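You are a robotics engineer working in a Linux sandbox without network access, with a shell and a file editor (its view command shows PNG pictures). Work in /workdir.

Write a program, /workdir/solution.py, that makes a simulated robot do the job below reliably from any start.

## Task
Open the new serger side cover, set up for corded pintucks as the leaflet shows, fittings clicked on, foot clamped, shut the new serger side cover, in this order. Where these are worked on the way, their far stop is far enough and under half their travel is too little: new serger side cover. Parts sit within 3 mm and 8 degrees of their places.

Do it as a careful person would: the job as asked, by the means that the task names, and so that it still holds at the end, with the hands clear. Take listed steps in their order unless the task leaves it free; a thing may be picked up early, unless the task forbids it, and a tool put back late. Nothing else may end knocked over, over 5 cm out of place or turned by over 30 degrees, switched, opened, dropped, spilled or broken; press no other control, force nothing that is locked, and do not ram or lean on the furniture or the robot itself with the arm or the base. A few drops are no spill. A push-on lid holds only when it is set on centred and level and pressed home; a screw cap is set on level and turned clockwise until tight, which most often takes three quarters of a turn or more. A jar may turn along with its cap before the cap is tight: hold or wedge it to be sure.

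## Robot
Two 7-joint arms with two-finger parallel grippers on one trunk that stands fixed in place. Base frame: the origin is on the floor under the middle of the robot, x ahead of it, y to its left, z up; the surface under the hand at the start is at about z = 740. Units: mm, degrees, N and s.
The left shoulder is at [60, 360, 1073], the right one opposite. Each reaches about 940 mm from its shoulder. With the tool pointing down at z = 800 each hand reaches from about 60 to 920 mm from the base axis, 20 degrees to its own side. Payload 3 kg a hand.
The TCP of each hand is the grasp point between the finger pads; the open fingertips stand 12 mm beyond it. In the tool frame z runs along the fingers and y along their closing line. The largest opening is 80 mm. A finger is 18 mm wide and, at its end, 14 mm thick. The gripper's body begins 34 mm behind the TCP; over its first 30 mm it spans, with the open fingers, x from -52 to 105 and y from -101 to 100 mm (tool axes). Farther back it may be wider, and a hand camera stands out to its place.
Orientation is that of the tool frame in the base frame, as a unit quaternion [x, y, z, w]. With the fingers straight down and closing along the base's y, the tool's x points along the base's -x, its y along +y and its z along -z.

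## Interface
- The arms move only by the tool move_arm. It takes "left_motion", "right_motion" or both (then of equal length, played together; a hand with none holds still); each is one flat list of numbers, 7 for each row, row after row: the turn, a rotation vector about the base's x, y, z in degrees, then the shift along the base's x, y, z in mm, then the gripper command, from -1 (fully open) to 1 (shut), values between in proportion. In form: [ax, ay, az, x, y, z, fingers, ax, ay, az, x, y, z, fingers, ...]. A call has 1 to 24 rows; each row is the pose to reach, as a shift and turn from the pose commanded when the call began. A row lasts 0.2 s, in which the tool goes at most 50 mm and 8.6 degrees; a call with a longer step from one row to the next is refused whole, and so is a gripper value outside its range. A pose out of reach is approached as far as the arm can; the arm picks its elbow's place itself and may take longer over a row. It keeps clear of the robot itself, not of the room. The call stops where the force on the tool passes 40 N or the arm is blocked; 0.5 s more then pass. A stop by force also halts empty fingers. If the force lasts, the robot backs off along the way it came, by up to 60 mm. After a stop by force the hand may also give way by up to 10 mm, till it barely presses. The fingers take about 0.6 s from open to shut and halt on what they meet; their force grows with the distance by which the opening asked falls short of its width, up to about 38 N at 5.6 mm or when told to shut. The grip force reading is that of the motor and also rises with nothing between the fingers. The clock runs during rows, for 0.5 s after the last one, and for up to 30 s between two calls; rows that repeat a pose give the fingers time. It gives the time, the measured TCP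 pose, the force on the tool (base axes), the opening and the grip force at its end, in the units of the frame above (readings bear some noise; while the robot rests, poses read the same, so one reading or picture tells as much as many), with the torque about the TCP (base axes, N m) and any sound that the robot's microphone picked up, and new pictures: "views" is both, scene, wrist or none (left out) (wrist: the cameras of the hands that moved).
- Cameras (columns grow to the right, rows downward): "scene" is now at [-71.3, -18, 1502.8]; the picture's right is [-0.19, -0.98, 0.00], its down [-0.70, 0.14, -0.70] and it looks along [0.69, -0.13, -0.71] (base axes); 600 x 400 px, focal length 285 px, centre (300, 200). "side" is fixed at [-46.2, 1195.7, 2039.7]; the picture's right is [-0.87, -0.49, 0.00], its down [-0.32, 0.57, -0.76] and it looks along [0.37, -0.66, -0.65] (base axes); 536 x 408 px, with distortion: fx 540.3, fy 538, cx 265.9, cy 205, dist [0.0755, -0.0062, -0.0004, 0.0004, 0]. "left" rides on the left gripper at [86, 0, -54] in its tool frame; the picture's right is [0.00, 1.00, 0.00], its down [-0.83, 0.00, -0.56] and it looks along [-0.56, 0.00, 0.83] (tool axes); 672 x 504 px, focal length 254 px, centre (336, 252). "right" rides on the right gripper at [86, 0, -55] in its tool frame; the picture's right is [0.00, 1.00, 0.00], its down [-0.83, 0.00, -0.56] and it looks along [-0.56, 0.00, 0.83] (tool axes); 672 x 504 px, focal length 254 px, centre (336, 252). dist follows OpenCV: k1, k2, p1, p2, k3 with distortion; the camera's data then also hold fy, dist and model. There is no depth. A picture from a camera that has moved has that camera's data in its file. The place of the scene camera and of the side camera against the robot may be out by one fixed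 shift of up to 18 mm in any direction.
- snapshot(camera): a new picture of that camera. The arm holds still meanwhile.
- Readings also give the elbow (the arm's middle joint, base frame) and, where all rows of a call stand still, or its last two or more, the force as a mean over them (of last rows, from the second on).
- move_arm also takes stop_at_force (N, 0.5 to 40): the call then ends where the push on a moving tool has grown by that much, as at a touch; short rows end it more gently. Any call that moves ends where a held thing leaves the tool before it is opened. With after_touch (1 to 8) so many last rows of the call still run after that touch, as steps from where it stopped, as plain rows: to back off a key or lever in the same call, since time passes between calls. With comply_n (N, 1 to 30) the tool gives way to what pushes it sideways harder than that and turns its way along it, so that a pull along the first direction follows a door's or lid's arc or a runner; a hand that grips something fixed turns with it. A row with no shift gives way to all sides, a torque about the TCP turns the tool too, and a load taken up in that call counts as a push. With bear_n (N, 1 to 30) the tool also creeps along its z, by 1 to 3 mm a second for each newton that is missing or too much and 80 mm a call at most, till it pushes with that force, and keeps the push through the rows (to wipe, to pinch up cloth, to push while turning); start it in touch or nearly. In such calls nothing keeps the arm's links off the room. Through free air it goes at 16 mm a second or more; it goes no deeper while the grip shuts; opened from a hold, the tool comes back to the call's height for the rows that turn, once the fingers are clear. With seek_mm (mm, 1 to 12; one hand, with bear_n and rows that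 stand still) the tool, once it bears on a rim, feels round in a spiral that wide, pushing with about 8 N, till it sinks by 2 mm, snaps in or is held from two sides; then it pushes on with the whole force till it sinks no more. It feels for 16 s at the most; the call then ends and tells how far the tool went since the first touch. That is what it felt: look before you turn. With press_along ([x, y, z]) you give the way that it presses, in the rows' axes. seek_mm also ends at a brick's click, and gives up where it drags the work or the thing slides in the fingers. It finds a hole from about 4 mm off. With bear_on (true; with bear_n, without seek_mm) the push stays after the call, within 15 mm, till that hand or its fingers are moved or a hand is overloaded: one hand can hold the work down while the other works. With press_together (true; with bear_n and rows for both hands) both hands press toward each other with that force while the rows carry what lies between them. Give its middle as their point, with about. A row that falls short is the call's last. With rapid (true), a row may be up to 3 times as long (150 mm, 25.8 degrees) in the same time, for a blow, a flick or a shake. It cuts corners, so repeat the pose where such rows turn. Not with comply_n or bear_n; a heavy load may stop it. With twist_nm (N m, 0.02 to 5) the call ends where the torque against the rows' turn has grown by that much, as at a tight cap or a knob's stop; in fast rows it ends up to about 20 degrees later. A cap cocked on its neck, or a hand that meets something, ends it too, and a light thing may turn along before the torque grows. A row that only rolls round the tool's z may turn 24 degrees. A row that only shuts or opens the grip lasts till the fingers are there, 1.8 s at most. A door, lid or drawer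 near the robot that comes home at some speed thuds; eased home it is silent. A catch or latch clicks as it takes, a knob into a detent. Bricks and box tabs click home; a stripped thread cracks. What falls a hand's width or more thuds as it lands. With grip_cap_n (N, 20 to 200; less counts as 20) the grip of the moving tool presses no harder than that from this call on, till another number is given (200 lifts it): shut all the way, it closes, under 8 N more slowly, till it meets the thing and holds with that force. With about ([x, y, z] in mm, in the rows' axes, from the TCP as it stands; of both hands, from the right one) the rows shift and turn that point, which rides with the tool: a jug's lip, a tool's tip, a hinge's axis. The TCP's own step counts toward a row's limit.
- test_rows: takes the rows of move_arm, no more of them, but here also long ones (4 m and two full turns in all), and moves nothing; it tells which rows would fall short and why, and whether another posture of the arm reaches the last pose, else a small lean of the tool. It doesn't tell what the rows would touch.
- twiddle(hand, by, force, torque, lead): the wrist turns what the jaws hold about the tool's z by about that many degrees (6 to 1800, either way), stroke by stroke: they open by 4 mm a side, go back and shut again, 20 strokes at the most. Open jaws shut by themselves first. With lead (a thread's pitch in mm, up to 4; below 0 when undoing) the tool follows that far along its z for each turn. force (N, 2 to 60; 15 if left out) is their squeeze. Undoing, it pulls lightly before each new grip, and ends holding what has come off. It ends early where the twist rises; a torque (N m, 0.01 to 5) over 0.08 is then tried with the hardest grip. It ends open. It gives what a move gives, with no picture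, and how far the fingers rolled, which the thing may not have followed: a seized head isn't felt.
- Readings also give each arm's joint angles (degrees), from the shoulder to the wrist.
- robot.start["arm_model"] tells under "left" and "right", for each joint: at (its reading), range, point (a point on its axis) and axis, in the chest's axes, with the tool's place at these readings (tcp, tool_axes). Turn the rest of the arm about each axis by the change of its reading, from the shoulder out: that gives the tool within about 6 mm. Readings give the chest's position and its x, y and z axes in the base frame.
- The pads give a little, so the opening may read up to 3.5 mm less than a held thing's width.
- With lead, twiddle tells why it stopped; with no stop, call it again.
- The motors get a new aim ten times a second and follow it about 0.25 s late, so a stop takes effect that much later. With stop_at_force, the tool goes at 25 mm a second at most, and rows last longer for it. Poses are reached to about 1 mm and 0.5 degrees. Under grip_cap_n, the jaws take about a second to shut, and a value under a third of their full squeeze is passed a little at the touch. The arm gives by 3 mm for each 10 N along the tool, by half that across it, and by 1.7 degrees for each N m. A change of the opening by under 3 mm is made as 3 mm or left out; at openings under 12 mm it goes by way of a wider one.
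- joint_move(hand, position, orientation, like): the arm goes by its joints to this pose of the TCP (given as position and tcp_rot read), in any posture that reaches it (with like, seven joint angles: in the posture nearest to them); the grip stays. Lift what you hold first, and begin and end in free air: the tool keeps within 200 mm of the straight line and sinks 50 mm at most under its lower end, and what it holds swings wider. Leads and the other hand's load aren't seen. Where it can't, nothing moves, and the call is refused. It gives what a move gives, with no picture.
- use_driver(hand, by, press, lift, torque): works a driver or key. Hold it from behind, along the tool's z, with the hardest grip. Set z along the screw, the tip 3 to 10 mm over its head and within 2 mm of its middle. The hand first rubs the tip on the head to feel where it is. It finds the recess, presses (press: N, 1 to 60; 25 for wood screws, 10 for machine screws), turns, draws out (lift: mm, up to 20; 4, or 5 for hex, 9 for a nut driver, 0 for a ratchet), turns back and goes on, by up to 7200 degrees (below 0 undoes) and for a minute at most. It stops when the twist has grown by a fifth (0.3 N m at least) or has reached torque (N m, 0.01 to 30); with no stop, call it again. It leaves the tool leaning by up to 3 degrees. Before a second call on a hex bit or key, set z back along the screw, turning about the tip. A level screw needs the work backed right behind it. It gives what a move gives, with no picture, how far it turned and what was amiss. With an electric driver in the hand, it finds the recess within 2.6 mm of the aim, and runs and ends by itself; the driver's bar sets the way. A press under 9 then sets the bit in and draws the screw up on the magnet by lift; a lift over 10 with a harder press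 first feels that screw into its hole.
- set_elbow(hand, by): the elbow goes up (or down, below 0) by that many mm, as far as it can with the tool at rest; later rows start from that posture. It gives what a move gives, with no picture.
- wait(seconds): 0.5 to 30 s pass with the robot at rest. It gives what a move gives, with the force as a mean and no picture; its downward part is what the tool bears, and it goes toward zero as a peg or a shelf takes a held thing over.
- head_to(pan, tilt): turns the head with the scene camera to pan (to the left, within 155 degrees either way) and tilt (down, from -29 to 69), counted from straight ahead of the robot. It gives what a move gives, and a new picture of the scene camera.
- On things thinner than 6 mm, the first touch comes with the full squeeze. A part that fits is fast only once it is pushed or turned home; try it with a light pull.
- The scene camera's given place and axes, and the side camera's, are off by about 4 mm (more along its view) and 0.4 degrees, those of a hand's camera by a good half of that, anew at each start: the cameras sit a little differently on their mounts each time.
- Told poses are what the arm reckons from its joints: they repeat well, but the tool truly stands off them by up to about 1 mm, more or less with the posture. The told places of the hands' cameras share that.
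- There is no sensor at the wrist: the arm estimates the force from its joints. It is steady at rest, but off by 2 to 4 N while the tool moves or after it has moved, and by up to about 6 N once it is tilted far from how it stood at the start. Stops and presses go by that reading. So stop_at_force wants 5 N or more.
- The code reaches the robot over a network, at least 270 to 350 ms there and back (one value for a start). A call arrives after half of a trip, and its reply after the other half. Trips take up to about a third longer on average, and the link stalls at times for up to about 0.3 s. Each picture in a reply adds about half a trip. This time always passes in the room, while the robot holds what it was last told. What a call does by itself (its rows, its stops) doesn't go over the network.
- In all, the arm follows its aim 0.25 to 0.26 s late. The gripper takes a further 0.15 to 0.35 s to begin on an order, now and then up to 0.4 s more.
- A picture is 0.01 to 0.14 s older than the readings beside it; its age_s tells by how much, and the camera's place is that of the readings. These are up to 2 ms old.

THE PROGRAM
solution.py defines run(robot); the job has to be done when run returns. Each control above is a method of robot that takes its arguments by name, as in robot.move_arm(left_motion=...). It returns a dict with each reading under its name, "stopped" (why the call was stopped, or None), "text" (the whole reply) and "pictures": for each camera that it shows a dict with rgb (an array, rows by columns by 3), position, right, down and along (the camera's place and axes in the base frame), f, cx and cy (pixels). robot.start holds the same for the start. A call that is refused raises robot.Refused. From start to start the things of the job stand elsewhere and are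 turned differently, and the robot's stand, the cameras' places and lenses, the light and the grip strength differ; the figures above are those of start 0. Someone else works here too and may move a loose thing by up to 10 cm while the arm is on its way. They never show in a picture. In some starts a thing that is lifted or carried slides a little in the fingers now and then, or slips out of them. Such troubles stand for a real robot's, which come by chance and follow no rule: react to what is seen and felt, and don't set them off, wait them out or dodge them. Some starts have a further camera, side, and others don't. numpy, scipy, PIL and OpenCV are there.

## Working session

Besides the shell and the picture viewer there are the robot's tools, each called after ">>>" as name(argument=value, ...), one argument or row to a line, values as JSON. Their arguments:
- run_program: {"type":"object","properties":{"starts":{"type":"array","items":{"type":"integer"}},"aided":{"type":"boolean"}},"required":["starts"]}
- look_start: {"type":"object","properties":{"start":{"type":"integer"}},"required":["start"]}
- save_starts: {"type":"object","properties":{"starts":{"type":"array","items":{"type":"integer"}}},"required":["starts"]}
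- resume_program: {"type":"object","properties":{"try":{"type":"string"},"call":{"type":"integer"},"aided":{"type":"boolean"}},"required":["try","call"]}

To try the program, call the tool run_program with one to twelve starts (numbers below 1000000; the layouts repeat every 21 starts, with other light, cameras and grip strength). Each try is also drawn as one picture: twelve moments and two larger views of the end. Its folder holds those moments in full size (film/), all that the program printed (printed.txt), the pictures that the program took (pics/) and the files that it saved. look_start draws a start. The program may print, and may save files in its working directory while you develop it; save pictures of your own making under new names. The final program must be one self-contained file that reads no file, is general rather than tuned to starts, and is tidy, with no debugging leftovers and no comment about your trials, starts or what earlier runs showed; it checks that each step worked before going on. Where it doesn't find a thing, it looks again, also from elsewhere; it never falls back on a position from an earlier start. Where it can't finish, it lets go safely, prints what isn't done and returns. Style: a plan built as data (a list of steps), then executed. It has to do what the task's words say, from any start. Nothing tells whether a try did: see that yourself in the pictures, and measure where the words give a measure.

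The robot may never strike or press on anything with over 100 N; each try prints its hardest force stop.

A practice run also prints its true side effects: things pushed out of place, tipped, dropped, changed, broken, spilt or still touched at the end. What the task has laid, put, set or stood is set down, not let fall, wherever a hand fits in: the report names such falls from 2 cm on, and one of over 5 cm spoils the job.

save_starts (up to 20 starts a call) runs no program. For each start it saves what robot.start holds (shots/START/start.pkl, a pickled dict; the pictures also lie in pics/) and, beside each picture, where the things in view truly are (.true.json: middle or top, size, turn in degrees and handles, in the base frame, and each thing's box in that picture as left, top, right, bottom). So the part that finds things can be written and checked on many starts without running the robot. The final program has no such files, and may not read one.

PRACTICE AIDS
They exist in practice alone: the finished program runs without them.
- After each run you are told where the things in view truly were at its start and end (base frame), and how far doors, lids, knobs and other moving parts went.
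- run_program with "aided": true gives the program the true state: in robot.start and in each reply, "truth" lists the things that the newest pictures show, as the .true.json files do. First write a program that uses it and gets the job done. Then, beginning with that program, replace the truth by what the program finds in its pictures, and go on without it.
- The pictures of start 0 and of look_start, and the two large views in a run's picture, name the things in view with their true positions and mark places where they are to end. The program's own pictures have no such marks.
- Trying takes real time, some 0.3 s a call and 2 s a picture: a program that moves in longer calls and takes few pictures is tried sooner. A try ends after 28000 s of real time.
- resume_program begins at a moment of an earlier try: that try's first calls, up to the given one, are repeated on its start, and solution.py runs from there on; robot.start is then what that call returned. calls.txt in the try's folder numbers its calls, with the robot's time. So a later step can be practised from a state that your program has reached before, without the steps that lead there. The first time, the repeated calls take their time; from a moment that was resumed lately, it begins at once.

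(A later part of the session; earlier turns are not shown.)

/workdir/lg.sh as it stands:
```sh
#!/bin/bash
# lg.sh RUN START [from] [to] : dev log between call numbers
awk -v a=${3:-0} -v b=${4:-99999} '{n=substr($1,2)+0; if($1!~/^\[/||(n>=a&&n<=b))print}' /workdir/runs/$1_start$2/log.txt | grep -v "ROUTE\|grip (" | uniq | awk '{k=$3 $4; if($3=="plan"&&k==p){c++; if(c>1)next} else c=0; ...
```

>>> run_program(
  starts=[117,118,119,120,121,122,123,124,125,126,127,128],
)

```text
start 117: the program ran to its end; ended at 1029 s after 481 calls; force stops 0; side effects: none; picture: runs/052_start117/film.png
truly, at the start (base frame, mm): new serger side cover middle [429.0, -19.0, 809.0], turned to -0.0 degrees (shut 0.0, open 55.0); corded tuck foot middle [525.0, 162.0, 764.0], turned -118.0 degrees; cone holder middle [461.0, -368.0, 762.0], turned -116.0 degrees; serger cone middle [716.0, -449.0, 796.0], turned -79.0 degrees; cone holder middle [621.0, -494.0, 762.0], turned -116.0 degrees; serger cone middle [653.0, -603.0, 796.0], turned -91.0 degrees; cone holder middle [531.0, -463.0, 762.0], turned -82.0 degrees; serger cone middle [617.0, -362.0, 796.0], turned -103.0 degrees; cord reel middle [466.0, -256.0, 758.0], turned -67.0 degrees; pintuck guide middle [505.0, 115.0, 763.0], turned -118.0 degrees; reel cap middle [447.0, -441.0, 746.0], turned -67.0 degrees; thread bar middle [800.0, -325.0, 840.0], turned -159.0 degrees; new serger stitch length dial middle [572.0, -283.0, 962.0], turned to 90.0 degrees (shut 0.0, open 180.0); new serger hem selector middle [521.0, -232.0, 964.0], slid to -0.0 (shut 0.0, open 14.0); new serger speed slider middle [476.0, -100.0, 959.0], slid to 0.0 (shut 0.0, open 20.0); new serger presser foot lever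 middle [441.0, 48.0, 912.0], turned to 0.0 degrees (shut 0.0, open 50.0)
truly, at the end (base frame, mm): new serger side cover middle [429.0, -19.0, 809.0], turned to 0.0 degrees (shut 0.0, open 55.0); corded tuck foot middle [464.0, -57.0, 859.0], turned -70.0 degrees; cone holder middle [721.0, -244.0, 971.0], turned -41.0 degrees; serger cone middle [675.0, -103.0, 1009.0], turned -79.0 degrees; cone holder middle [675.0, -102.0, 971.0], turned 89.0 degrees; serger cone middle [700.0, -170.0, 1009.0], turned -66.0 degrees; cone holder middle [701.0, -171.0, 971.0], turned 28.0 degrees; serger cone middle [721.0, -246.0, 1009.0], turned -78.0 degrees; cord reel middle [635.0, -280.0, 967.0], turned 8.0 degrees; pintuck guide middle [420.0, -68.0, 856.0], turned -70.0 degrees; reel cap middle [635.0, -280.0, 991.0], turned -37.0 degrees; thread bar middle [636.0, -172.0, 1198.0], turned -70.0 degrees; new serger stitch length dial middle [572.0, -283.0, 962.0], turned to 90.0 degrees (shut 0.0, open 180.0); new serger hem selector middle [521.0, -232.0, 964.0], slid to -0.0 (shut 0.0, open 14.0)
truly, parts that move: new serger side cover turns from 0 (shut) to 55 (open) degrees: -0 at the start, -0 to 55 on the way, 0 at the end; new serger stitch length dial turns from 0 (shut) to 180 (open) degrees: 90 at the start, 90 to 90 on the way, 90 at the end; new serger hem selector slides from 0 (shut) to 14 (open) mm: -0 at the start, -0 to -0 on the way, -0 at the end; new serger speed slider slides from 0 (shut) to 20 (open) mm: 0 at the start, 0 to 0 on the way, 0 at the end; new serger presser foot lever turns from 0 (shut) to 50 (open) degrees: 0 at the start, 0 to 50 on the way, 50 at the end; new serger threading door turns from 0 (shut) to 85 (open) degrees: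 -0 at the start, -0 to -0 on the way, -0 at the end; new serger presser bar slides from 0 (shut) to 7 (open) mm: 0 at the start, 0 to 6.6 on the way, 6.5 at the end; new serger needle bar slides from 0 (shut) to 14 (open) mm: -0 at the start, -0 to -0 on the way, -0 at the end
calls 481 cpu 111

start 118: the program ran to its end; ended at 1557 s after 736 calls; force stops 1, the hardest at 40 N; side effects: none; picture: runs/052_start118/film.png
truly, at the start (base frame, mm): new serger side cover middle [579.0, 131.0, 809.0], turned to -0.0 degrees (shut 0.0, open 55.0); corded tuck foot middle [728.0, 442.0, 764.0], turned -117.0 degrees; cone holder middle [664.0, -247.0, 762.0], turned -81.0 degrees; serger cone middle [773.0, -318.0, 796.0], turned -92.0 degrees; cone holder middle [758.0, -230.0, 762.0], turned -108.0 degrees; serger cone middle [783.0, -460.0, 796.0], turned -92.0 degrees; cone holder middle [643.0, -440.0, 762.0], turned -65.0 degrees; serger cone middle [662.0, -155.0, 796.0], turned -109.0 degrees; cord reel middle [583.0, -250.0, 758.0], turned -100.0 degrees; pintuck guide middle [708.0, 395.0, 763.0], turned -117.0 degrees; reel cap middle [696.0, -326.0, 746.0], turned -85.0 degrees; thread bar middle [949.0, -327.0, 840.0], turned -159.0 degrees; new serger speed slider middle [626.0, 50.0, 959.0], slid to 0.0 (shut 0.0, open 20.0); new serger presser foot lever middle [591.0, 198.0, 912.0], turned to 0.0 degrees (shut 0.0, open 50.0); new serger presser bar middle [650.0, 107.0, 898.0], slid to 0.0 (shut 0.0, open 7.0); new serger needle bar middle [615.0, 94.0, 891.0], slid to -0.0 (shut 0.0, open 14.0)
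truly, at the end (base frame, mm): new serger side cover middle [579.0, 131.0, 809.0], turned to 0.0 degrees (shut 0.0, open 55.0); corded tuck foot middle [611.0, 92.0, 859.0], turned -68.0 degrees; cone holder middle [871.0, -93.0, 971.0], turned -70.0 degrees; serger cone middle [826.0, 48.0, 1009.0], turned -62.0 degrees; cone holder middle [826.0, 47.0, 971.0], turned -148.0 degrees; serger cone middle [850.0, -22.0, 1009.0], turned -142.0 degrees; cone holder middle [850.0, -21.0, 971.0], turned -130.0 degrees; serger cone middle [872.0, -91.0, 1009.0], turned -70.0 degrees; cord reel middle [786.0, -129.0, 967.0], turned 120.0 degrees; pintuck guide middle [570.0, 82.0, 856.0], turned -70.0 degrees; reel cap middle [785.0, -130.0, 991.0], turned -54.0 degrees; thread bar middle [788.0, -22.0, 1198.0], turned -72.0 degrees
truly, parts that move: new serger side cover turns from 0 (shut) to 55 (open) degrees: -0 at the start, -0 to 55 on the way, 0 at the end; new serger speed slider slides from 0 (shut) to 20 (open) mm: 0 at the start, 0 to 0 on the way, 0 at the end; new serger presser foot lever turns from 0 (shut) to 50 (open) degrees: 0 at the start, 0 to 50 on the way, 50 at the end; new serger presser bar slides from 0 (shut) to 7 (open) mm: 0 at the start, 0 to 4 on the way, 4 at the end; new serger needle bar slides from 0 (shut) to 14 (open) mm: -0 at the start, -0 to -0 on the way, -0 at the end; new serger hem selector slides from 0 (shut) to 14 (open) mm: -0 at the start, -0 to -0 on the way, -0 at the end; new serger stitch length dial turns from 0 (shut) to 180 (open) degrees: 90 at the start, 90 to 90 on the way, 90 at the end; new serger looper cover turns from 0 (shut) to 80 (open) degrees: 0 at the start, 0 to 0 on the way, -0 at the end
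[298] trouble: put a cone holder on the right pin: no longer in its place: holder 3
[627] trouble: stand the thread bar in the mast: the thread bar doesn't go into the mast
calls 736 cpu 217

start 119: the program ran to its end; ended at 1091 s after 521 calls; force stops 0; side effects: none; picture: runs/052_start119/film.png
truly, at the start (base frame, mm): new serger side cover middle [479.0, 131.0, 809.0], turned to -0.0 degrees (shut 0.0, open 55.0); corded tuck foot middle [504.0, 335.0, 764.0], turned -58.0 degrees; cone holder middle [652.0, -220.0, 762.0], turned -115.0 degrees; serger cone middle [764.0, -317.0, 796.0], turned -73.0 degrees; cone holder middle [569.0, -318.0, 762.0], turned -97.0 degrees; serger cone middle [672.0, -326.0, 796.0], turned -91.0 degrees; cone holder middle [554.0, -395.0, 762.0], turned -93.0 degrees; serger cone middle [536.0, -124.0, 796.0], turned -79.0 degrees; cord reel middle [403.0, -207.0, 758.0], turned -93.0 degrees; pintuck guide middle [535.0, 294.0, 763.0], turned -58.0 degrees; reel cap middle [508.0, -225.0, 746.0], turned -89.0 degrees; thread bar middle [928.0, -217.0, 840.0], turned -177.0 degrees; new serger stitch length dial middle [622.0, -133.0, 962.0], turned to 90.0 degrees (shut 0.0, open 180.0); new serger hem selector middle [571.0, -82.0, 964.0], slid to -0.0 (shut 0.0, open 14.0); new serger presser foot lever middle [491.0, 198.0, 912.0], turned to 0.0 degrees (shut 0.0, open 50.0); new serger speed slider middle [526.0, 50.0, 959.0], slid to 0.0 (shut 0.0, open 20.0)
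truly, at the end (base frame, mm): new serger side cover middle [479.0, 131.0, 809.0], turned to 0.0 degrees (shut 0.0, open 55.0); corded tuck foot middle [514.0, 94.0, 859.0], turned -70.0 degrees; cone holder middle [771.0, -94.0, 971.0], turned -50.0 degrees; serger cone middle [726.0, 47.0, 1009.0], turned -69.0 degrees; cone holder middle [750.0, -21.0, 971.0], turned -157.0 degrees; serger cone middle [751.0, -21.0, 1009.0], turned 159.0 degrees; cone holder middle [726.0, 47.0, 971.0], turned 91.0 degrees; serger cone middle [771.0, -95.0, 1009.0], turned -59.0 degrees; cord reel middle [685.0, -130.0, 967.0], turned 101.0 degrees; pintuck guide middle [470.0, 82.0, 856.0], turned -70.0 degrees; reel cap middle [685.0, -130.0, 991.0], turned -58.0 degrees; thread bar middle [686.0, -22.0, 1198.0], turned -70.0 degrees; new serger presser foot lever middle [496.0, 200.0, 900.0], turned to 50.0 degrees (shut 0.0, open 50.0)
truly, parts that move: new serger side cover turns from 0 (shut) to 55 (open) degrees: -0 at the start, -0 to 55 on the way, 0 at the end; new serger stitch length dial turns from 0 (shut) to 180 (open) degrees: 90 at the start, 90 to 90 on the way, 90 at the end; new serger hem selector slides from 0 (shut) to 14 (open) mm: -0 at the start, -0 to -0 on the way, -0 at the end; new serger presser foot lever turns from 0 (shut) to 50 (open) degrees: 0 at the start, 0 to 50 on the way, 50 at the end; new serger speed slider slides from 0 (shut) to 20 (open) mm: 0 at the start, 0 to 0 on the way, 0 at the end; new serger threading door turns from 0 (shut) to 85 (open) degrees: -0 at the start, -0 to -0 on the way, -0 at the end; new serger presser bar slides from 0 (shut) to 7 (open) mm: 0 at the start, 0 to 6.6 on the way, 6.5 at the end; new serger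 needle bar slides from 0 (shut) to 14 (open) mm: -0 at the start, -0 to -0 on the way, -0 at the end
[256] trouble: put a cone holder on the left pin: no longer in its place: holder 2
calls 521 cpu 125

start 120: the program ran to its end; ended at 788 s after 363 calls; force stops 0; side effects: none; picture: runs/052_start120/film.png
truly, at the start (base frame, mm): new serger side cover middle [479.0, 131.0, 809.0], turned to -0.0 degrees (shut 0.0, open 55.0); corded tuck foot middle [618.0, 370.0, 764.0], turned -73.0 degrees; cone holder middle [598.0, -237.0, 762.0], turned -74.0 degrees; serger cone middle [766.0, -323.0, 796.0], turned -113.0 degrees; cone holder middle [515.0, -247.0, 762.0], turned -95.0 degrees; serger cone middle [676.0, -415.0, 796.0], turned -101.0 degrees; cone holder middle [581.0, -333.0, 762.0], turned -115.0 degrees; serger cone middle [735.0, -204.0, 796.0], turned -80.0 degrees; cord reel middle [575.0, -167.0, 758.0], turned -83.0 degrees; pintuck guide middle [636.0, 322.0, 763.0], turned -73.0 degrees; reel cap middle [500.0, -182.0, 746.0], turned -102.0 degrees; thread bar middle [968.0, -207.0, 840.0], turned 150.0 degrees; new serger stitch length dial middle [622.0, -133.0, 962.0], turned to 90.0 degrees (shut 0.0, open 180.0); new serger hem selector middle [571.0, -82.0, 964.0], slid to -0.0 (shut 0.0, open 14.0); new serger presser foot lever middle [491.0, 198.0, 912.0], turned to 0.0 degrees (shut 0.0, open 50.0); new serger speed slider middle [526.0, 50.0, 959.0], slid to 0.0 (shut 0.0, open 20.0)
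truly, at the end (base frame, mm): new serger side cover middle [461.0, 179.0, 806.0], turned to 55.0 degrees (shut 0.0, open 55.0); corded tuck foot middle [514.0, 93.0, 859.0], turned -69.0 degrees; cone holder middle [772.0, -94.0, 971.0], turned 5.0 degrees; serger cone middle [766.0, -323.0, 796.0], turned -113.0 degrees; cone holder middle [750.0, -21.0, 971.0], turned -109.0 degrees; serger cone middle [673.0, 20.0, 971.0], turned -138.0 degrees; cone holder middle [726.0, 47.0, 971.0], turned 60.0 degrees; serger cone middle [735.0, -204.0, 796.0], turned -80.0 degrees; cord reel middle [575.0, -167.0, 758.0], turned -83.0 degrees; pintuck guide middle [470.0, 82.0, 856.0], turned -70.0 degrees; reel cap middle [500.0, -182.0, 746.0], turned -102.0 degrees; thread bar middle [968.0, -207.0, 840.0], turned 150.0 degrees; new serger presser foot lever middle [496.0, 200.0, 900.0], turned to 50.0 degrees (shut 0.0, open 50.0)
truly, parts that move: new serger side cover turns from 0 (shut) to 55 (open) degrees: -0 at the start, -0 to 55 on the way, 55 at the end; new serger stitch length dial turns from 0 (shut) to 180 (open) degrees: 90 at the start, 90 to 90 on the way, 90 at the end; new serger hem selector slides from 0 (shut) to 14 (open) mm: -0 at the start, -0 to -0 on the way, -0 at the end; new serger presser foot lever turns from 0 (shut) to 50 (open) degrees: 0 at the start, 0 to 50 on the way, 50 at the end; new serger speed slider slides from 0 (shut) to 20 (open) mm: 0 at the start, 0 to 0 on the way, 0 at the end; new serger presser bar slides from 0 (shut) to 7 (open) mm: 0 at the start, 0 to 6.5 on the way, 6.5 at the end; new serger needle bar slides from 0 (shut) to 14 (open) mm: -0 at the start, -0 to -0 on the way, -0 at the end; new serger looper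 cover turns from 0 (shut) to 80 (open) degrees: 0 at the start, 0 to 0 on the way, 0 at the end
[316] trouble: put the yellow cone on the middle pin: the yellow cone doesn't go down on its pin
[317] trouble: put the yellow cone on the middle pin: what was gripped has slipped out of the fingers
[361] trouble: put the yellow cone on the middle pin: no hand can bring the yellow cone to its place
[361] trouble: put the yellow cone on the middle pin: no hand can bring the yellow cone to its place
[361] trouble: put the yellow cone on the middle pin: no hand can bring the yellow cone to its place
[361] trouble: put the yellow cone on the middle pin: no hand can bring the yellow cone to its place
[361] trouble: put the yellow cone on the middle pin: no hand can bring the yellow cone to its place
[361] trouble: put the yellow cone on the middle pin: no hand can bring the yellow cone to its place
[363] not done: put the yellow cone on the middle pin; put the orange cone on the left pin; put the blue cone on the right pin; put the cord reel on the front pin; click the cap on over the reel; stand the thread bar in the mast; turn the bar's long arm to the left; click the bar home; shut the side cover; take the hands clear
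calls 363 cpu 115

start 121: the program ran to its end; ended at 803 s after 382 calls; force stops 0; side effects: tuck cap is still touched; picture: runs/052_start121/film.png
truly, at the start (base frame, mm): new serger side cover middle [429.0, 81.0, 809.0], turned to -0.0 degrees (shut 0.0, open 55.0); corded tuck foot middle [563.0, 285.0, 764.0], turned -112.0 degrees; cone holder middle [457.0, -294.0, 762.0], turned -116.0 degrees; serger cone middle [723.0, -334.0, 796.0], turned -114.0 degrees; cone holder middle [544.0, -376.0, 762.0], turned -85.0 degrees; serger cone middle [659.0, -425.0, 796.0], turned -72.0 degrees; cone holder middle [496.0, -467.0, 762.0], turned -83.0 degrees; serger cone middle [628.0, -276.0, 796.0], turned -74.0 degrees; cord reel middle [481.0, -178.0, 758.0], turned -111.0 degrees; pintuck guide middle [548.0, 236.0, 763.0], turned -112.0 degrees; reel cap middle [351.0, -335.0, 746.0], turned -88.0 degrees; thread bar middle [913.0, -205.0, 840.0], turned -153.0 degrees; new serger presser foot lever middle [441.0, 148.0, 912.0], turned to 0.0 degrees (shut 0.0, open 50.0); new serger stitch length dial middle [572.0, -183.0, 962.0], turned to 90.0 degrees (shut 0.0, open 180.0); new serger speed slider middle [476.0, 0.0, 959.0], slid to 0.0 (shut 0.0, open 20.0); new serger presser bar middle [500.0, 57.0, 898.0], slid to 0.0 (shut 0.0, open 7.0)
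truly, at the end (base frame, mm): new serger side cover middle [411.0, 130.0, 806.0], turned to 55.0 degrees (shut 0.0, open 55.0); corded tuck foot middle [464.0, 44.0, 859.0], turned -69.0 degrees; cone holder middle [721.0, -143.0, 971.0], turned -43.0 degrees; serger cone middle [675.0, -2.0, 1009.0], turned -99.0 degrees; cone holder middle [675.0, -2.0, 971.0], turned 124.0 degrees; serger cone middle [700.0, -70.0, 1009.0], turned -52.0 degrees; cone holder middle [700.0, -70.0, 971.0], turned 123.0 degrees; serger cone middle [721.0, -144.0, 1009.0], turned -39.0 degrees; cord reel middle [636.0, -179.0, 967.0], turned -81.0 degrees; pintuck guide middle [420.0, 32.0, 856.0], turned -71.0 degrees; reel cap middle [350.0, -334.0, 906.0], turned -89.0 degrees; thread bar middle [913.0, -205.0, 840.0], turned -153.0 degrees; tape measure middle [390.0, -190.0, 740.0], its own corners [[418.0, -939.0, 740.0], [378.0, 560.0, 740.0], [362.0, 560.0, 740.0], [402.0, -940.0, 740.0]], 100% lying open; new serger hem selector middle [521.0, -132.0, 964.0], slid to -0.0 (shut 0.0, open 14.0); new serger stitch length dial middle [572.0, -183.0, 962.0], turned to 90.0 degrees (shut 0.0, open 180.0); new serger threading door middle [524.0, -131.0, 850.0], turned to -0.0 degrees (shut 0.0, open 85.0)
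truly, parts that move: new serger side cover turns from 0 (shut) to 55 (open) degrees: -0 at the start, -0 to 55 on the way, 55 at the end; new serger presser foot lever turns from 0 (shut) to 50 (open) degrees: 0 at the start, 0 to 50 on the way, 50 at the end; new serger stitch length dial turns from 0 (shut) to 180 (open) degrees: 90 at the start, 90 to 90 on the way, 90 at the end; new serger speed slider slides from 0 (shut) to 20 (open) mm: 0 at the start, 0 to 0 on the way, 0 at the end; new serger presser bar slides from 0 (shut) to 7 (open) mm: 0 at the start, 0 to 6.6 on the way, 6.6 at the end; new serger hem selector slides from 0 (shut) to 14 (open) mm: -0 at the start, -0 to -0 on the way, -0 at the end; new serger needle bar slides from 0 (shut) to 14 (open) mm: -0 at the start, -0 to -0 on the way, -0 at the end; new serger threading door turns from 0 (shut) to 85 (open) degrees: -0 at the start, -0 to -0 on the way, -0 at the end
[382] trouble: click the cap on over the reel: the right hand finds no way
[382] trouble: click the cap on over the reel: there is no place to put the cap down
[382] trouble: click the cap on over the reel: there is no place to put the cap down
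[382] trouble: click the cap on over the reel: there is no place to put the cap down
[382] trouble: click the cap on over the reel: there is no place to put the cap down
[382] trouble: click the cap on over the reel: there is no place to put the cap down
[382] trouble: click the cap on over the reel: there is no place to put the cap down
[382] trouble: click the cap on over the reel: there is no place to put the cap down
[382] not done: click the cap on over the reel; stand the thread bar in the mast; turn the bar's long arm to the left; click the bar home; shut the side cover; take the hands clear
calls 382 cpu 117

start 122: the program ran to its end; ended at 1047 s after 484 calls; force stops 0; side effects: none; picture: runs/052_start122/film.png
truly, at the start (base frame, mm): new serger side cover middle [579.0, -69.0, 809.0], turned to -0.0 degrees (shut 0.0, open 55.0); corded tuck foot middle [701.0, 251.0, 764.0], turned -83.0 degrees; cone holder middle [613.0, -399.0, 762.0], turned -114.0 degrees; serger cone middle [779.0, -529.0, 796.0], turned -83.0 degrees; cone holder middle [679.0, -530.0, 762.0], turned -87.0 degrees; serger cone middle [783.0, -636.0, 796.0], turned -97.0 degrees; cone holder middle [611.0, -591.0, 762.0], turned -88.0 degrees; serger cone middle [773.0, -397.0, 796.0], turned -55.0 degrees; cord reel middle [498.0, -394.0, 758.0], turned -87.0 degrees; pintuck guide middle [711.0, 201.0, 763.0], turned -83.0 degrees; reel cap middle [700.0, -453.0, 746.0], turned -96.0 degrees; thread bar middle [974.0, -464.0, 840.0], turned 172.0 degrees; new serger hem selector middle [671.0, -281.0, 964.0], slid to -0.0 (shut 0.0, open 14.0); new serger presser foot lever middle [591.0, -2.0, 912.0], turned to 0.0 degrees (shut 0.0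, open 50.0); new serger stitch length dial middle [722.0, -333.0, 962.0], turned to 90.0 degrees (shut 0.0, open 180.0); new serger speed slider middle [626.0, -150.0, 959.0], slid to 0.0 (shut 0.0, open 20.0)
truly, at the end (base frame, mm): new serger side cover middle [579.0, -69.0, 809.0], turned to 0.0 degrees (shut 0.0, open 55.0); corded tuck foot middle [614.0, -106.0, 859.0], turned -71.0 degrees; cone holder middle [825.0, -152.0, 971.0], turned 67.0 degrees; serger cone middle [824.0, -152.0, 1009.0], turned -163.0 degrees; cone holder middle [871.0, -294.0, 971.0], turned -72.0 degrees; serger cone middle [850.0, -219.0, 1009.0], turned -97.0 degrees; cone holder middle [850.0, -220.0, 971.0], turned 158.0 degrees; serger cone middle [872.0, -294.0, 1009.0], turned -45.0 degrees; cord reel middle [786.0, -329.0, 967.0], turned 133.0 degrees; pintuck guide middle [571.0, -118.0, 856.0], turned -71.0 degrees; reel cap middle [786.0, -330.0, 991.0], turned -66.0 degrees; thread bar middle [787.0, -222.0, 1198.0], turned -70.0 degrees; new serger hem selector middle [671.0, -281.0, 964.0], slid to -0.0 (shut 0.0, open 14.0); new serger stitch length dial middle [722.0, -333.0, 962.0], turned to 90.0 degrees (shut 0.0, open 180.0)
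truly, parts that move: new serger side cover turns from 0 (shut) to 55 (open) degrees: -0 at the start, -0 to 55 on the way, 0 at the end; new serger hem selector slides from 0 (shut) to 14 (open) mm: -0 at the start, -0 to -0 on the way, -0 at the end; new serger presser foot lever turns from 0 (shut) to 50 (open) degrees: 0 at the start, 0 to 50 on the way, 50 at the end; new serger stitch length dial turns from 0 (shut) to 180 (open) degrees: 90 at the start, 90 to 90 on the way, 90 at the end; new serger speed slider slides from 0 (shut) to 20 (open) mm: 0 at the start, 0 to 0 on the way, 0 at the end; new serger needle bar slides from 0 (shut) to 14 (open) mm: -0 at the start, -0 to -0 on the way, -0 at the end; new serger presser bar slides from 0 (shut) to 7 (open) mm: 0 at the start, 0 to 6.6 on the way, 6.5 at the end; new serger threading door turns from 0 (shut) to 85 (open) degrees: -0 at the start, -0 to -0 on the way, -0 at the end
calls 484 cpu 141

start 123: the program ran to its end; ended at 1209 s after 579 calls; force stops 0; side effects: none; picture: runs/052_start123/film.png
truly, at the start (base frame, mm): new serger side cover middle [479.0, 131.0, 809.0], turned to -0.0 degrees (shut 0.0, open 55.0); corded tuck foot middle [523.0, 464.0, 764.0], turned -96.0 degrees; cone holder middle [575.0, -253.0, 762.0], turned -87.0 degrees; serger cone middle [741.0, -335.0, 796.0], turned -108.0 degrees; cone holder middle [656.0, -217.0, 762.0], turned -125.0 degrees; serger cone middle [694.0, -417.0, 796.0], turned -92.0 degrees; cone holder middle [535.0, -429.0, 762.0], turned -65.0 degrees; serger cone middle [555.0, -127.0, 796.0], turned -121.0 degrees; cord reel middle [486.0, -204.0, 758.0], turned -84.0 degrees; pintuck guide middle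 [521.0, 412.0, 763.0], turned -96.0 degrees; reel cap middle [487.0, -273.0, 746.0], turned -83.0 degrees; thread bar middle [904.0, -250.0, 840.0], turned 180.0 degrees; new serger presser foot lever middle [491.0, 198.0, 912.0], turned to 0.0 degrees (shut 0.0, open 50.0); new serger hem selector middle [571.0, -82.0, 964.0], slid to -0.0 (shut 0.0, open 14.0); new serger stitch length dial middle [622.0, -133.0, 962.0], turned to 90.0 degrees (shut 0.0, open 180.0); new serger speed slider middle [526.0, 50.0, 959.0], slid to 0.0 (shut 0.0, open 20.0)
truly, at the end (base frame, mm): new serger side cover middle [479.0, 131.0, 809.0], turned to 0.0 degrees (shut 0.0, open 55.0); corded tuck foot middle [513.0, 93.0, 859.0], turned -70.0 degrees; cone holder middle [750.0, -20.0, 971.0], turned 158.0 degrees; serger cone middle [726.0, 47.0, 1009.0], turned -103.0 degrees; cone holder middle [772.0, -93.0, 971.0], turned -55.0 degrees; serger cone middle [751.0, -22.0, 1009.0], turned 159.0 degrees; cone holder middle [726.0, 48.0, 971.0], turned 121.0 degrees; serger cone middle [771.0, -95.0, 1009.0], turned -75.0 degrees; cord reel middle [685.0, -129.0, 967.0], turned 81.0 degrees; pintuck guide middle [470.0, 82.0, 856.0], turned -70.0 degrees; reel cap middle [685.0, -130.0, 991.0], turned -15.0 degrees; thread bar middle [686.0, -22.0, 1198.0], turned -70.0 degrees; new serger presser foot lever middle [496.0, 200.0, 900.0], turned to 50.0 degrees (shut 0.0, open 50.0)
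truly, parts that move: new serger side cover turns from 0 (shut) to 55 (open) degrees: -0 at the start, -0 to 55 on the way, 0 at the end; new serger presser foot lever turns from 0 (shut) to 50 (open) degrees: 0 at the start, 0 to 50 on the way, 50 at the end; new serger hem selector slides from 0 (shut) to 14 (open) mm: -0 at the start, -0 to -0 on the way, -0 at the end; new serger stitch length dial turns from 0 (shut) to 180 (open) degrees: 90 at the start, 90 to 90 on the way, 90 at the end; new serger speed slider slides from 0 (shut) to 20 (open) mm: 0 at the start, 0 to 0 on the way, 0 at the end; new serger presser bar slides from 0 (shut) to 7 (open) mm: 0 at the start, 0 to 6.5 on the way, 6.5 at the end; new serger needle bar slides from 0 (shut) to 14 (open) mm: -0 at the start, -0 to -0 on the way, -0 at the end; new serger looper cover turns from 0 (shut) to 80 (open) degrees: 0 at the start, 0 to 0 on the way, 0 at the end
[396] trouble: click the cap on over the reel: what was gripped has slipped out of the fingers
calls 579 cpu 133

start 124: the program ran to its end; ended at 471 s after 224 calls; force stops 0; side effects: none; picture: runs/052_start124/film.png
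truly, at the start (base frame, mm): new serger side cover middle [379.0, -69.0, 809.0], turned to -0.0 degrees (shut 0.0, open 55.0); corded tuck foot middle [429.0, 231.0, 764.0], turned -97.0 degrees; cone holder middle [553.0, -393.0, 762.0], turned -117.0 degrees; serger cone middle [646.0, -516.0, 796.0], turned -99.0 degrees; cone holder middle [403.0, -440.0, 762.0], turned -90.0 degrees; serger cone middle [618.0, -623.0, 796.0], turned -78.0 degrees; cone holder middle [479.0, -613.0, 762.0], turned -122.0 degrees; serger cone middle [559.0, -471.0, 796.0], turned -92.0 degrees; cord reel middle [467.0, -357.0, 758.0], turned -121.0 degrees; pintuck guide middle [426.0, 180.0, 763.0], turned -97.0 degrees; reel cap middle [402.0, -542.0, 746.0], turned -76.0 degrees; thread bar middle [751.0, -380.0, 840.0], turned -162.0 degrees; new serger stitch length dial middle [522.0, -333.0, 962.0], turned to 90.0 degrees (shut 0.0, open 180.0); new serger hem selector middle [471.0, -282.0, 964.0], slid to -0.0 (shut 0.0, open 14.0); new serger speed slider middle [426.0, -150.0, 959.0], slid to 0.0 (shut 0.0, open 20.0); new serger presser foot lever middle [391.0, -2.0, 912.0], turned to 0.0 degrees (shut 0.0, open 50.0)
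truly, at the end (base frame, mm): new serger side cover middle [361.0, -20.0, 806.0], turned to 55.0 degrees (shut 0.0, open 55.0); corded tuck foot middle [413.0, -106.0, 859.0], turned -69.0 degrees; cone holder middle [553.0, -393.0, 762.0], turned -117.0 degrees; serger cone middle [646.0, -516.0, 796.0], turned -99.0 degrees; cone holder middle [403.0, -440.0, 762.0], turned -90.0 degrees; serger cone middle [618.0, -623.0, 796.0], turned -78.0 degrees; cone holder middle [479.0, -613.0, 762.0], turned -122.0 degrees; serger cone middle [559.0, -471.0, 796.0], turned -92.0 degrees; cord reel middle [467.0, -357.0, 758.0], turned -121.0 degrees; pintuck guide middle [349.0, -180.0, 862.0], turned -22.0 degrees; reel cap middle [402.0, -542.0, 746.0], turned -76.0 degrees; thread bar middle [751.0, -380.0, 840.0], turned -162.0 degrees; new serger stitch length dial middle [522.0, -333.0, 962.0], turned to 90.0 degrees (shut 0.0, open 180.0); new serger hem selector middle [471.0, -282.0, 964.0], slid to -0.0 (shut 0.0, open 14.0); new serger speed slider middle [426.0, -150.0, 959.0], slid to 0.0 (shut 0.0, open 20.0); new serger threading door middle [474.0, -281.0, 850.0], turned to -0.0 degrees (shut 0.0, open 85.0)
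truly, parts that move: new serger side cover turns from 0 (shut) to 55 (open) degrees: -0 at the start, -0 to 55 on the way, 55 at the end; new serger stitch length dial turns from 0 (shut) to 180 (open) degrees: 90 at the start, 90 to 90 on the way, 90 at the end; new serger hem selector slides from 0 (shut) to 14 (open) mm: -0 at the start, -0 to -0 on the way, -0 at the end; new serger speed slider slides from 0 (shut) to 20 (open) mm: 0 at the start, 0 to 0 on the way, 0 at the end; new serger presser foot lever turns from 0 (shut) to 50 (open) degrees: 0 at the start, 0 to 50 on the way, 50 at the end; new serger threading door turns from 0 (shut) to 85 (open) degrees: -0 at the start, -0 to -0 on the way, -0 at the end; new serger needle bar slides from 0 (shut) to 14 (open) mm: -0 at the start, -0 to -0 on the way, -0 at the end; new serger differential feed lever turns from -15 (shut) to 38 (open) degrees: -0 at the start, -0 to -0 on the way, -0 at the end
[194] trouble: click the guide into its pocket: the right hand finds no way
[198] trouble: click the guide into its pocket: the right hand finds no way
[202] trouble: click the guide into its pocket: the right hand finds no way
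[206] trouble: click the guide into its pocket: the right hand finds no way
[210] trouble: click the guide into its pocket: the right hand finds no way
[214] trouble: click the guide into its pocket: the right hand finds no way
[218] trouble: click the guide into its pocket: the right hand finds no way
[222] trouble: click the guide into its pocket: the right hand finds no way
[224] not done: click the guide into its pocket; put a cone holder on the middle pin; put a cone holder on the left pin; put a cone holder on the right pin; put the yellow cone on the middle pin; put the orange cone on the left pin; put the blue cone on the right pin; put the cord reel on the front pin; click the cap on over the reel; stand the thread bar in the mast; turn the bar's long arm to the left; click the bar home; shut the side cover; take the hands clear
calls 224 cpu 69

start 125: the program ran to its end; ended at 1049 s after 485 calls; force stops 0; side effects: none; picture: runs/052_start125/film.png
truly, at the start (base frame, mm): new serger side cover middle [479.0, 31.0, 809.0], turned to -0.0 degrees (shut 0.0, open 55.0); corded tuck foot middle [523.0, 235.0, 764.0], turned -106.0 degrees; cone holder middle [528.0, -231.0, 762.0], turned -94.0 degrees; serger cone middle [680.0, -429.0, 796.0], turned -82.0 degrees; cone holder middle [549.0, -336.0, 762.0], turned -90.0 degrees; serger cone middle [781.0, -459.0, 796.0], turned -82.0 degrees; cone holder middle [673.0, -525.0, 762.0], turned -52.0 degrees; serger cone middle [668.0, -342.0, 796.0], turned -113.0 degrees; cord reel middle [617.0, -251.0, 758.0], turned -74.0 degrees; pintuck guide middle [513.0, 185.0, 763.0], turned -106.0 degrees; reel cap middle [477.0, -313.0, 746.0], turned -105.0 degrees; thread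 bar middle [978.0, -323.0, 840.0], turned 178.0 degrees; new serger hem selector middle [571.0, -182.0, 964.0], slid to -0.0 (shut 0.0, open 14.0); new serger stitch length dial middle [622.0, -233.0, 962.0], turned to 90.0 degrees (shut 0.0, open 180.0); new serger speed slider middle [526.0, -50.0, 959.0], slid to 0.0 (shut 0.0, open 20.0); new serger presser foot lever middle [491.0, 98.0, 912.0], turned to 0.0 degrees (shut 0.0, open 50.0)
truly, at the end (base frame, mm): new serger side cover middle [479.0, 31.0, 809.0], turned to 0.0 degrees (shut 0.0, open 55.0); corded tuck foot middle [514.0, -7.0, 859.0], turned -69.0 degrees; cone holder middle [772.0, -193.0, 971.0], turned -24.0 degrees; serger cone middle [725.0, -52.0, 1009.0], turned -82.0 degrees; cone holder middle [750.0, -120.0, 971.0], turned 116.0 degrees; serger cone middle [750.0, -120.0, 1009.0], turned -57.0 degrees; cone holder middle [725.0, -52.0, 971.0], turned 154.0 degrees; serger cone middle [771.0, -193.0, 1009.0], turned -72.0 degrees; cord reel middle [685.0, -229.0, 967.0], turned -79.0 degrees; pintuck guide middle [470.0, -18.0, 856.0], turned -70.0 degrees; reel cap middle [686.0, -230.0, 991.0], turned -76.0 degrees; thread bar middle [686.0, -122.0, 1198.0], turned -70.0 degrees; new serger stitch length dial middle [622.0, -233.0, 962.0], turned to 90.0 degrees (shut 0.0, open 180.0); new serger hem selector middle [571.0, -182.0, 964.0], slid to -0.0 (shut 0.0, open 14.0)
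truly, parts that move: new serger side cover turns from 0 (shut) to 55 (open) degrees: -0 at the start, -0 to 55 on the way, 0 at the end; new serger hem selector slides from 0 (shut) to 14 (open) mm: -0 at the start, -0 to -0 on the way, -0 at the end; new serger stitch length dial turns from 0 (shut) to 180 (open) degrees: 90 at the start, 90 to 90 on the way, 90 at the end; new serger speed slider slides from 0 (shut) to 20 (open) mm: 0 at the start, 0 to 0 on the way, 0 at the end; new serger presser foot lever turns from 0 (shut) to 50 (open) degrees: 0 at the start, 0 to 50 on the way, 50 at the end; new serger threading door turns from 0 (shut) to 85 (open) degrees: -0 at the start, -0 to -0 on the way, -0 at the end; new serger needle bar slides from 0 (shut) to 14 (open) mm: -0 at the start, -0 to -0 on the way, -0 at the end; new serger presser bar slides from 0 (shut) to 7 (open) mm: 0 at the start, 0 to 6.6 on the way, 6.6 at the end
calls 485 cpu 116

start 126: the program ran to its end; ended at 494 s after 229 calls; force stops 0; side effects: none; picture: runs/052_start126/film.png
truly, at the start (base frame, mm): new serger side cover middle [479.0, 31.0, 809.0], turned to -0.0 degrees (shut 0.0, open 55.0); corded tuck foot middle [593.0, 250.0, 764.0], turned -81.0 degrees; cone holder middle [605.0, -250.0, 762.0], turned -110.0 degrees; serger cone middle [761.0, -443.0, 796.0], turned -95.0 degrees; cone holder middle [587.0, -406.0, 762.0], turned -95.0 degrees; serger cone middle [675.0, -543.0, 796.0], turned -88.0 degrees; cone holder middle [547.0, -521.0, 762.0], turned -95.0 degrees; serger cone middle [663.0, -399.0, 796.0], turned -106.0 degrees; cord reel middle [394.0, -301.0, 758.0], turned -106.0 degrees; pintuck guide middle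 [605.0, 201.0, 763.0], turned -81.0 degrees; reel cap middle [513.0, -310.0, 746.0], turned -103.0 degrees; thread bar middle [830.0, -279.0, 840.0], turned -177.0 degrees; new serger hem selector middle [571.0, -182.0, 964.0], slid to -0.0 (shut 0.0, open 14.0); new serger stitch length dial middle [622.0, -233.0, 962.0], turned to 90.0 degrees (shut 0.0, open 180.0); new serger presser foot lever middle [491.0, 98.0, 912.0], turned to 0.0 degrees (shut 0.0, open 50.0); new serger speed slider middle [526.0, -50.0, 959.0], slid to 0.0 (shut 0.0, open 20.0)
truly, at the end (base frame, mm): new serger side cover middle [479.0, 31.0, 809.0], turned to -0.0 degrees (shut 0.0, open 55.0); corded tuck foot middle [426.0, 68.0, 744.0], turned -86.0 degrees; cone holder middle [605.0, -250.0, 762.0], turned -110.0 degrees; serger cone middle [761.0, -443.0, 796.0], turned -95.0 degrees; cone holder middle [587.0, -406.0, 762.0], turned -95.0 degrees; serger cone middle [675.0, -543.0, 796.0], turned -88.0 degrees; cone holder middle [547.0, -521.0, 762.0], turned -95.0 degrees; serger cone middle [663.0, -399.0, 796.0], turned -106.0 degrees; cord reel middle [394.0, -301.0, 758.0], turned -106.0 degrees; pintuck guide middle [605.0, 201.0, 763.0], turned -81.0 degrees; reel cap middle [513.0, -310.0, 746.0], turned -103.0 degrees; thread bar middle [830.0, -279.0, 840.0], turned -177.0 degrees; new serger stitch length dial middle [622.0, -233.0, 962.0], turned to 90.0 degrees (shut 0.0, open 180.0); new serger hem selector middle [571.0, -182.0, 964.0], slid to -0.0 (shut 0.0, open 14.0); new serger presser foot lever middle [491.0, 98.0, 912.0], turned to 0.0 degrees (shut 0.0, open 50.0)
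truly, parts that move: new serger side cover turns from 0 (shut) to 55 (open) degrees: -0 at the start, -0 to -0 on the way, -0 at the end; new serger hem selector slides from 0 (shut) to 14 (open) mm: -0 at the start, -0 to -0 on the way, -0 at the end; new serger stitch length dial turns from 0 (shut) to 180 (open) degrees: 90 at the start, 90 to 90 on the way, 90 at the end; new serger presser foot lever turns from 0 (shut) to 50 (open) degrees: 0 at the start, 0 to 0 on the way, 0 at the end; new serger speed slider slides from 0 (shut) to 20 (open) mm: 0 at the start, 0 to 0 on the way, 0 at the end; new serger threading door turns from 0 (shut) to 85 (open) degrees: -0 at the start, -0 to -0 on the way, -0 at the end; new serger needle bar slides from 0 (shut) to 14 (open) mm: -0 at the start, -0 to -0 on the way, -0 at the end; new serger presser bar slides from 0 (shut) to 7 (open) mm: 0 at the start, 0 to 0 on the way, 0 at the end
[83] trouble: lay the foot ready on the needle plate: what was gripped has slipped out of the fingers
[144] trouble: lay the foot ready on the needle plate: no hand can bring the foot to its place
[157] trouble: lay the foot ready on the needle plate: no hand can bring the foot to its place
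[170] trouble: lay the foot ready on the needle plate: no hand can bring the foot to its place
[182] trouble: lay the foot ready on the needle plate: no hand can bring the foot to its place
[196] trouble: lay the foot ready on the needle plate: no hand can bring the foot to its place
[211] trouble: lay the foot ready on the needle plate: no hand can bring the foot to its place
[225] trouble: lay the foot ready on the needle plate: no hand can bring the foot to its place
[229] not done: lay the foot ready on the needle plate; lay the guide ready on the bed; open the side cover; slide the foot under the presser bar; clamp the foot with the lever; try the foot with a light pull; click the guide into its pocket; put a cone holder on the middle pin; put a cone holder on the left pin; put a cone holder on the right pin; put the yellow cone on the middle pin; put the orange cone on the left pin; put the blue cone on the right pin; put the cord reel on the front pin; click the cap on over the reel; stand the thread bar in the mast; turn the bar's long arm to the left; click the bar home; shut the side cover; take the hands clear
calls 229 cpu 114

start 127: the program ran to its end; ended at 989 s after 463 calls; force stops 0; side effects: none; picture: runs/052_start127/film.png
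truly, at the start (base frame, mm): new serger side cover middle [479.0, 31.0, 809.0], turned to -0.0 degrees (shut 0.0, open 55.0); corded tuck foot middle [540.0, 351.0, 764.0], turned -122.0 degrees; cone holder middle [505.0, -313.0, 762.0], turned -121.0 degrees; serger cone middle [785.0, -312.0, 796.0], turned -88.0 degrees; cone holder middle [658.0, -373.0, 762.0], turned -93.0 degrees; serger cone middle [746.0, -524.0, 796.0], turned -126.0 degrees; cone holder middle [514.0, -512.0, 762.0], turned -77.0 degrees; serger cone middle [545.0, -224.0, 796.0], turned -102.0 degrees; cord reel middle [395.0, -276.0, 758.0], turned -111.0 degrees; pintuck guide middle [517.0, 305.0, 763.0], turned -122.0 degrees; reel cap middle [590.0, -345.0, 746.0], turned -56.0 degrees; thread bar middle [972.0, -294.0, 840.0], turned -154.0 degrees; new serger stitch length dial middle [622.0, -233.0, 962.0], turned to 90.0 degrees (shut 0.0, open 180.0); new serger hem selector middle [571.0, -182.0, 964.0], slid to -0.0 (shut 0.0, open 14.0); new serger speed slider middle [526.0, -50.0, 959.0], slid to 0.0 (shut 0.0, open 20.0); new serger threading door middle [574.0, -181.0, 850.0], turned to -0.0 degrees (shut 0.0, open 85.0)
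truly, at the end (base frame, mm): new serger side cover middle [479.0, 31.0, 809.0], turned to 0.0 degrees (shut 0.0, open 55.0); corded tuck foot middle [513.0, -6.0, 859.0], turned -70.0 degrees; cone holder middle [725.0, -53.0, 971.0], turned 84.0 degrees; serger cone middle [726.0, -53.0, 1009.0], turned -143.0 degrees; cone holder middle [771.0, -194.0, 971.0], turned -23.0 degrees; serger cone middle [751.0, -122.0, 1009.0], turned -109.0 degrees; cone holder middle [750.0, -121.0, 971.0], turned 128.0 degrees; serger cone middle [771.0, -194.0, 1009.0], turned -76.0 degrees; cord reel middle [685.0, -230.0, 967.0], turned 59.0 degrees; pintuck guide middle [470.0, -18.0, 856.0], turned -69.0 degrees; reel cap middle [685.0, -230.0, 991.0], turned -25.0 degrees; thread bar middle [686.0, -123.0, 1198.0], turned -69.0 degrees; new serger stitch length dial middle [622.0, -233.0, 962.0], turned to 90.0 degrees (shut 0.0, open 180.0); new serger hem selector middle [571.0, -182.0, 964.0], slid to -0.0 (shut 0.0, open 14.0)
truly, parts that move: new serger side cover turns from 0 (shut) to 55 (open) degrees: -0 at the start, -0 to 55 on the way, 0 at the end; new serger stitch length dial turns from 0 (shut) to 180 (open) degrees: 90 at the start, 90 to 90 on the way, 90 at the end; new serger hem selector slides from 0 (shut) to 14 (open) mm: -0 at the start, -0 to -0 on the way, -0 at the end; new serger speed slider slides from 0 (shut) to 20 (open) mm: 0 at the start, 0 to 0 on the way, 0 at the end; new serger threading door turns from 0 (shut) to 85 (open) degrees: -0 at the start, -0 to -0 on the way, -0 at the end; new serger presser foot lever turns from 0 (shut) to 50 (open) degrees: 0 at the start, 0 to 50 on the way, 50 at the end; new serger needle bar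 slides from 0 (shut) to 14 (open) mm: -0 at the start, -0 to -0 on the way, -0 at the end; new serger presser bar slides from 0 (shut) to 7 (open) mm: 0 at the start, 0 to 6.5 on the way, 6.5 at the end
calls 463 cpu 108

start 128: the program ran to its end; ended at 1082 s after 489 calls; force stops 0; side effects: none; picture: runs/052_start128/film.png
truly, at the start (base frame, mm): new serger side cover middle [529.0, 81.0, 809.0], turned to -0.0 degrees (shut 0.0, open 55.0); corded tuck foot middle [741.0, 295.0, 764.0], turned -105.0 degrees; cone holder middle [636.0, -295.0, 762.0], turned -71.0 degrees; serger cone middle [708.0, -381.0, 796.0], turned -90.0 degrees; cone holder middle [631.0, -380.0, 762.0], turned -81.0 degrees; serger cone middle [715.0, -494.0, 796.0], turned -101.0 degrees; cone holder middle [558.0, -476.0, 762.0], turned -114.0 degrees; serger cone middle [822.0, -224.0, 796.0], turned -102.0 degrees; cord reel middle [535.0, -242.0, 758.0], turned -83.0 degrees; pintuck guide middle [732.0, 244.0, 763.0], turned -105.0 degrees; reel cap middle [440.0, -235.0, 746.0], turned -88.0 degrees; thread bar middle [927.0, -356.0, 840.0], turned -154.0 degrees; new serger hem selector middle [621.0, -132.0, 964.0], slid to -0.0 (shut 0.0, open 14.0); new serger stitch length dial middle [672.0, -183.0, 962.0], turned to 90.0 degrees (shut 0.0, open 180.0); new serger speed slider middle [576.0, 0.0, 959.0], slid to 0.0 (shut 0.0, open 20.0); new serger presser foot lever middle [541.0, 148.0, 912.0], turned to 0.0 degrees (shut 0.0, open 50.0)
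truly, at the end (base frame, mm): new serger side cover middle [529.0, 81.0, 809.0], turned to 0.0 degrees (shut 0.0, open 55.0); corded tuck foot middle [564.0, 43.0, 859.0], turned -69.0 degrees; cone holder middle [821.0, -144.0, 971.0], turned 60.0 degrees; serger cone middle [776.0, -3.0, 1009.0], turned 130.0 degrees; cone holder middle [800.0, -71.0, 971.0], turned -165.0 degrees; serger cone middle [801.0, -72.0, 1009.0], turned -156.0 degrees; cone holder middle [776.0, -3.0, 971.0], turned 61.0 degrees; serger cone middle [821.0, -146.0, 1009.0], turned -112.0 degrees; cord reel middle [735.0, -180.0, 967.0], turned 87.0 degrees; pintuck guide middle [520.0, 32.0, 856.0], turned -71.0 degrees; reel cap middle [735.0, -180.0, 991.0], turned -56.0 degrees; thread bar middle [737.0, -72.0, 1198.0], turned -71.0 degrees; new serger presser foot lever middle [546.0, 150.0, 900.0], turned to 49.7 degrees (shut 0.0, open 50.0)
truly, parts that move: new serger side cover turns from 0 (shut) to 55 (open) degrees: -0 at the start, -0 to 55 on the way, 0 at the end; new serger hem selector slides from 0 (shut) to 14 (open) mm: -0 at the start, -0 to -0 on the way, -0 at the end; new serger stitch length dial turns from 0 (shut) to 180 (open) degrees: 90 at the start, 90 to 90 on the way, 90 at the end; new serger speed slider slides from 0 (shut) to 20 (open) mm: 0 at the start, 0 to 0 on the way, 0 at the end; new serger presser foot lever turns from 0 (shut) to 50 (open) degrees: 0 at the start, 0 to 49.7 on the way, 49.7 at the end; new serger threading door turns from 0 (shut) to 85 (open) degrees: -0 at the start, -0 to -0 on the way, -0 at the end; new serger needle bar slides from 0 (shut) to 14 (open) mm: -0 at the start, -0 to -0 on the way, -0 at the end; new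 serger presser bar slides from 0 (shut) to 7 (open) mm: 0 at the start, 0 to 6.5 on the way, 6.5 at the end
calls 489 cpu 167
```

```bash
cd /workdir; awk '/done: open the side/{f=1} /done: try the foot/{f=0} f' runs/052_start118/log.txt | grep -v "ROUTE\|grip (" | cut -c1-200; echo; N=22 W=260 ./lg.sh 052 120 296 318
```

```text
[105 t242] ##### done: open the side cover
[110 t252]   look right [-115.3, -69.8, 924.8] az 20 tilt 0 gap 80.2
[110 t252]   plate [-0.2, -1.6, 0.6] yaw 0.1 lean 0
[110 t252]   at plate foot [-62.9, -69.7, 854.4] -90.6
[115 t264]   call move_arm right [-82.1, -71.2, 870.8] F [0.6, 1.8, 0.0] gap 30.0 [] stopped in row 9 (right hand): the force 
[115 t264]   touch short 3.8 [-82.1, -71.2, 870.8]
[129 t290]   look right [-114.7, -69.8, 925.4] az 20 tilt 0 gap 80.2
[129 t290]   plate [0.0, -1.4, 1.0] yaw -0.1 lean 0
[129 t290]   at plate foot [-29.4, -70.2, 854.0] -87.7
[129 t290] ##### done: slide the foot under the presser bar
[139 t312]   call move_arm left [-24.3, 47.7, 914.9] F [-5.3, 2.1, 1.9] gap 0.0 ['heard: click']  
[142 t317] ##### done: clamp the foot with the lever
[147 t328]   look right [-115.2, -70.9, 925.0] az 20 tilt 0 gap 80.2
[147 t328]   plate [-0.4, -1.5, 1.0] yaw -0.1 lean 0
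[147 t328]   at plate foot [-29.4, -70.9, 854.0] -88.6
[153 t341]   call move_arm right [-49.8, -72.7, 870.7] F [3.6, 1.1, 0.9] gap 30.4 [] stopped in row 9 (right hand): the force 
[153 t341]   touch short 3.8 [-49.8, -72.7, 870.7]
[167 t366]   look right [-114.8, -69.6, 925.3] az 20 tilt 0 gap 79.8
[167 t366]   plate [-0.0, -1.6, 0.9] yaw -0.1 lean 0
[167 t366]   at plate foot [-31.4, -70.7, 854.1] -86.9

[299 t628]   look right [-49.5, -602.3, 977.4] az 55 tilt -50 gap 51.5
[301 t631]   look right [-49.6, -602.3, 882.7] az 55 tilt -50 gap 51.5
[301 t631]   measure approach yellow cone True [-51.6, -603.7, 740.0] yaw 35.0 lean 0 by [-0.2, -0.1, 0.0] [1.0]
[301 t631]   measure approach yellow cone True [-51.6, -603.8, 740.0] yaw 35.0 lean 0 by [0.0, -0.0, 0.0] [1.0, 1.0]
[304 t637]   touch short 0.8 [-50.2, -603.1, 827.6]
[305 t639]   HOLD yellow cone 40.0
[309 t649]   carried 37 top 1200
[310 t650]   look right [152.9, -256.7, 1107.2] az 125 tilt -50 gap 31.7
[313 t656]   call move_arm right [152.6, -258.1, 1077.5] F [1.1, 1.7, 1.7] gap 31.7 [] stopped in row 9 (right hand): the force 
[314 t658]   call move_arm right [152.9, -257.5, 1077.4] F [1.4, 1.1, 1.4] gap 31.7 [] stopped in row 3 (right hand): the force 
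[314 t658]   touch short 39.7 [152.9, -257.5, 1077.4]
[314 t658]   set_down height 36.7
[315 t675]   call move_arm right [151.3, -251.3, 1078.4] F [0.1, -3.0, 7.4] gap 31.7 []  ['the right tool went since the first touch: [-3.3, 5.0, 0.8]']
[315 t675]   feel_in height 37.7
[316 t677] ##### trouble: put the yellow cone on the middle pin: the yellow cone doesn't go down on its pin
[317 t680]   REFUSED what was gripped has slipped out of the fingers [745.0, -12.0, 1151.0] [33.0, 46.0, 6.0, 44.0, -40.0, 90.0, -78.0] [741.0, -9.0, 1176.0] [30.0, 47.0, 11.0, 38.0, -35.0, 93.0, -76.0]
[317 t680] ##### trouble: put the yellow cone on the middle pin: what was gripped has slipped out of the fingers
```

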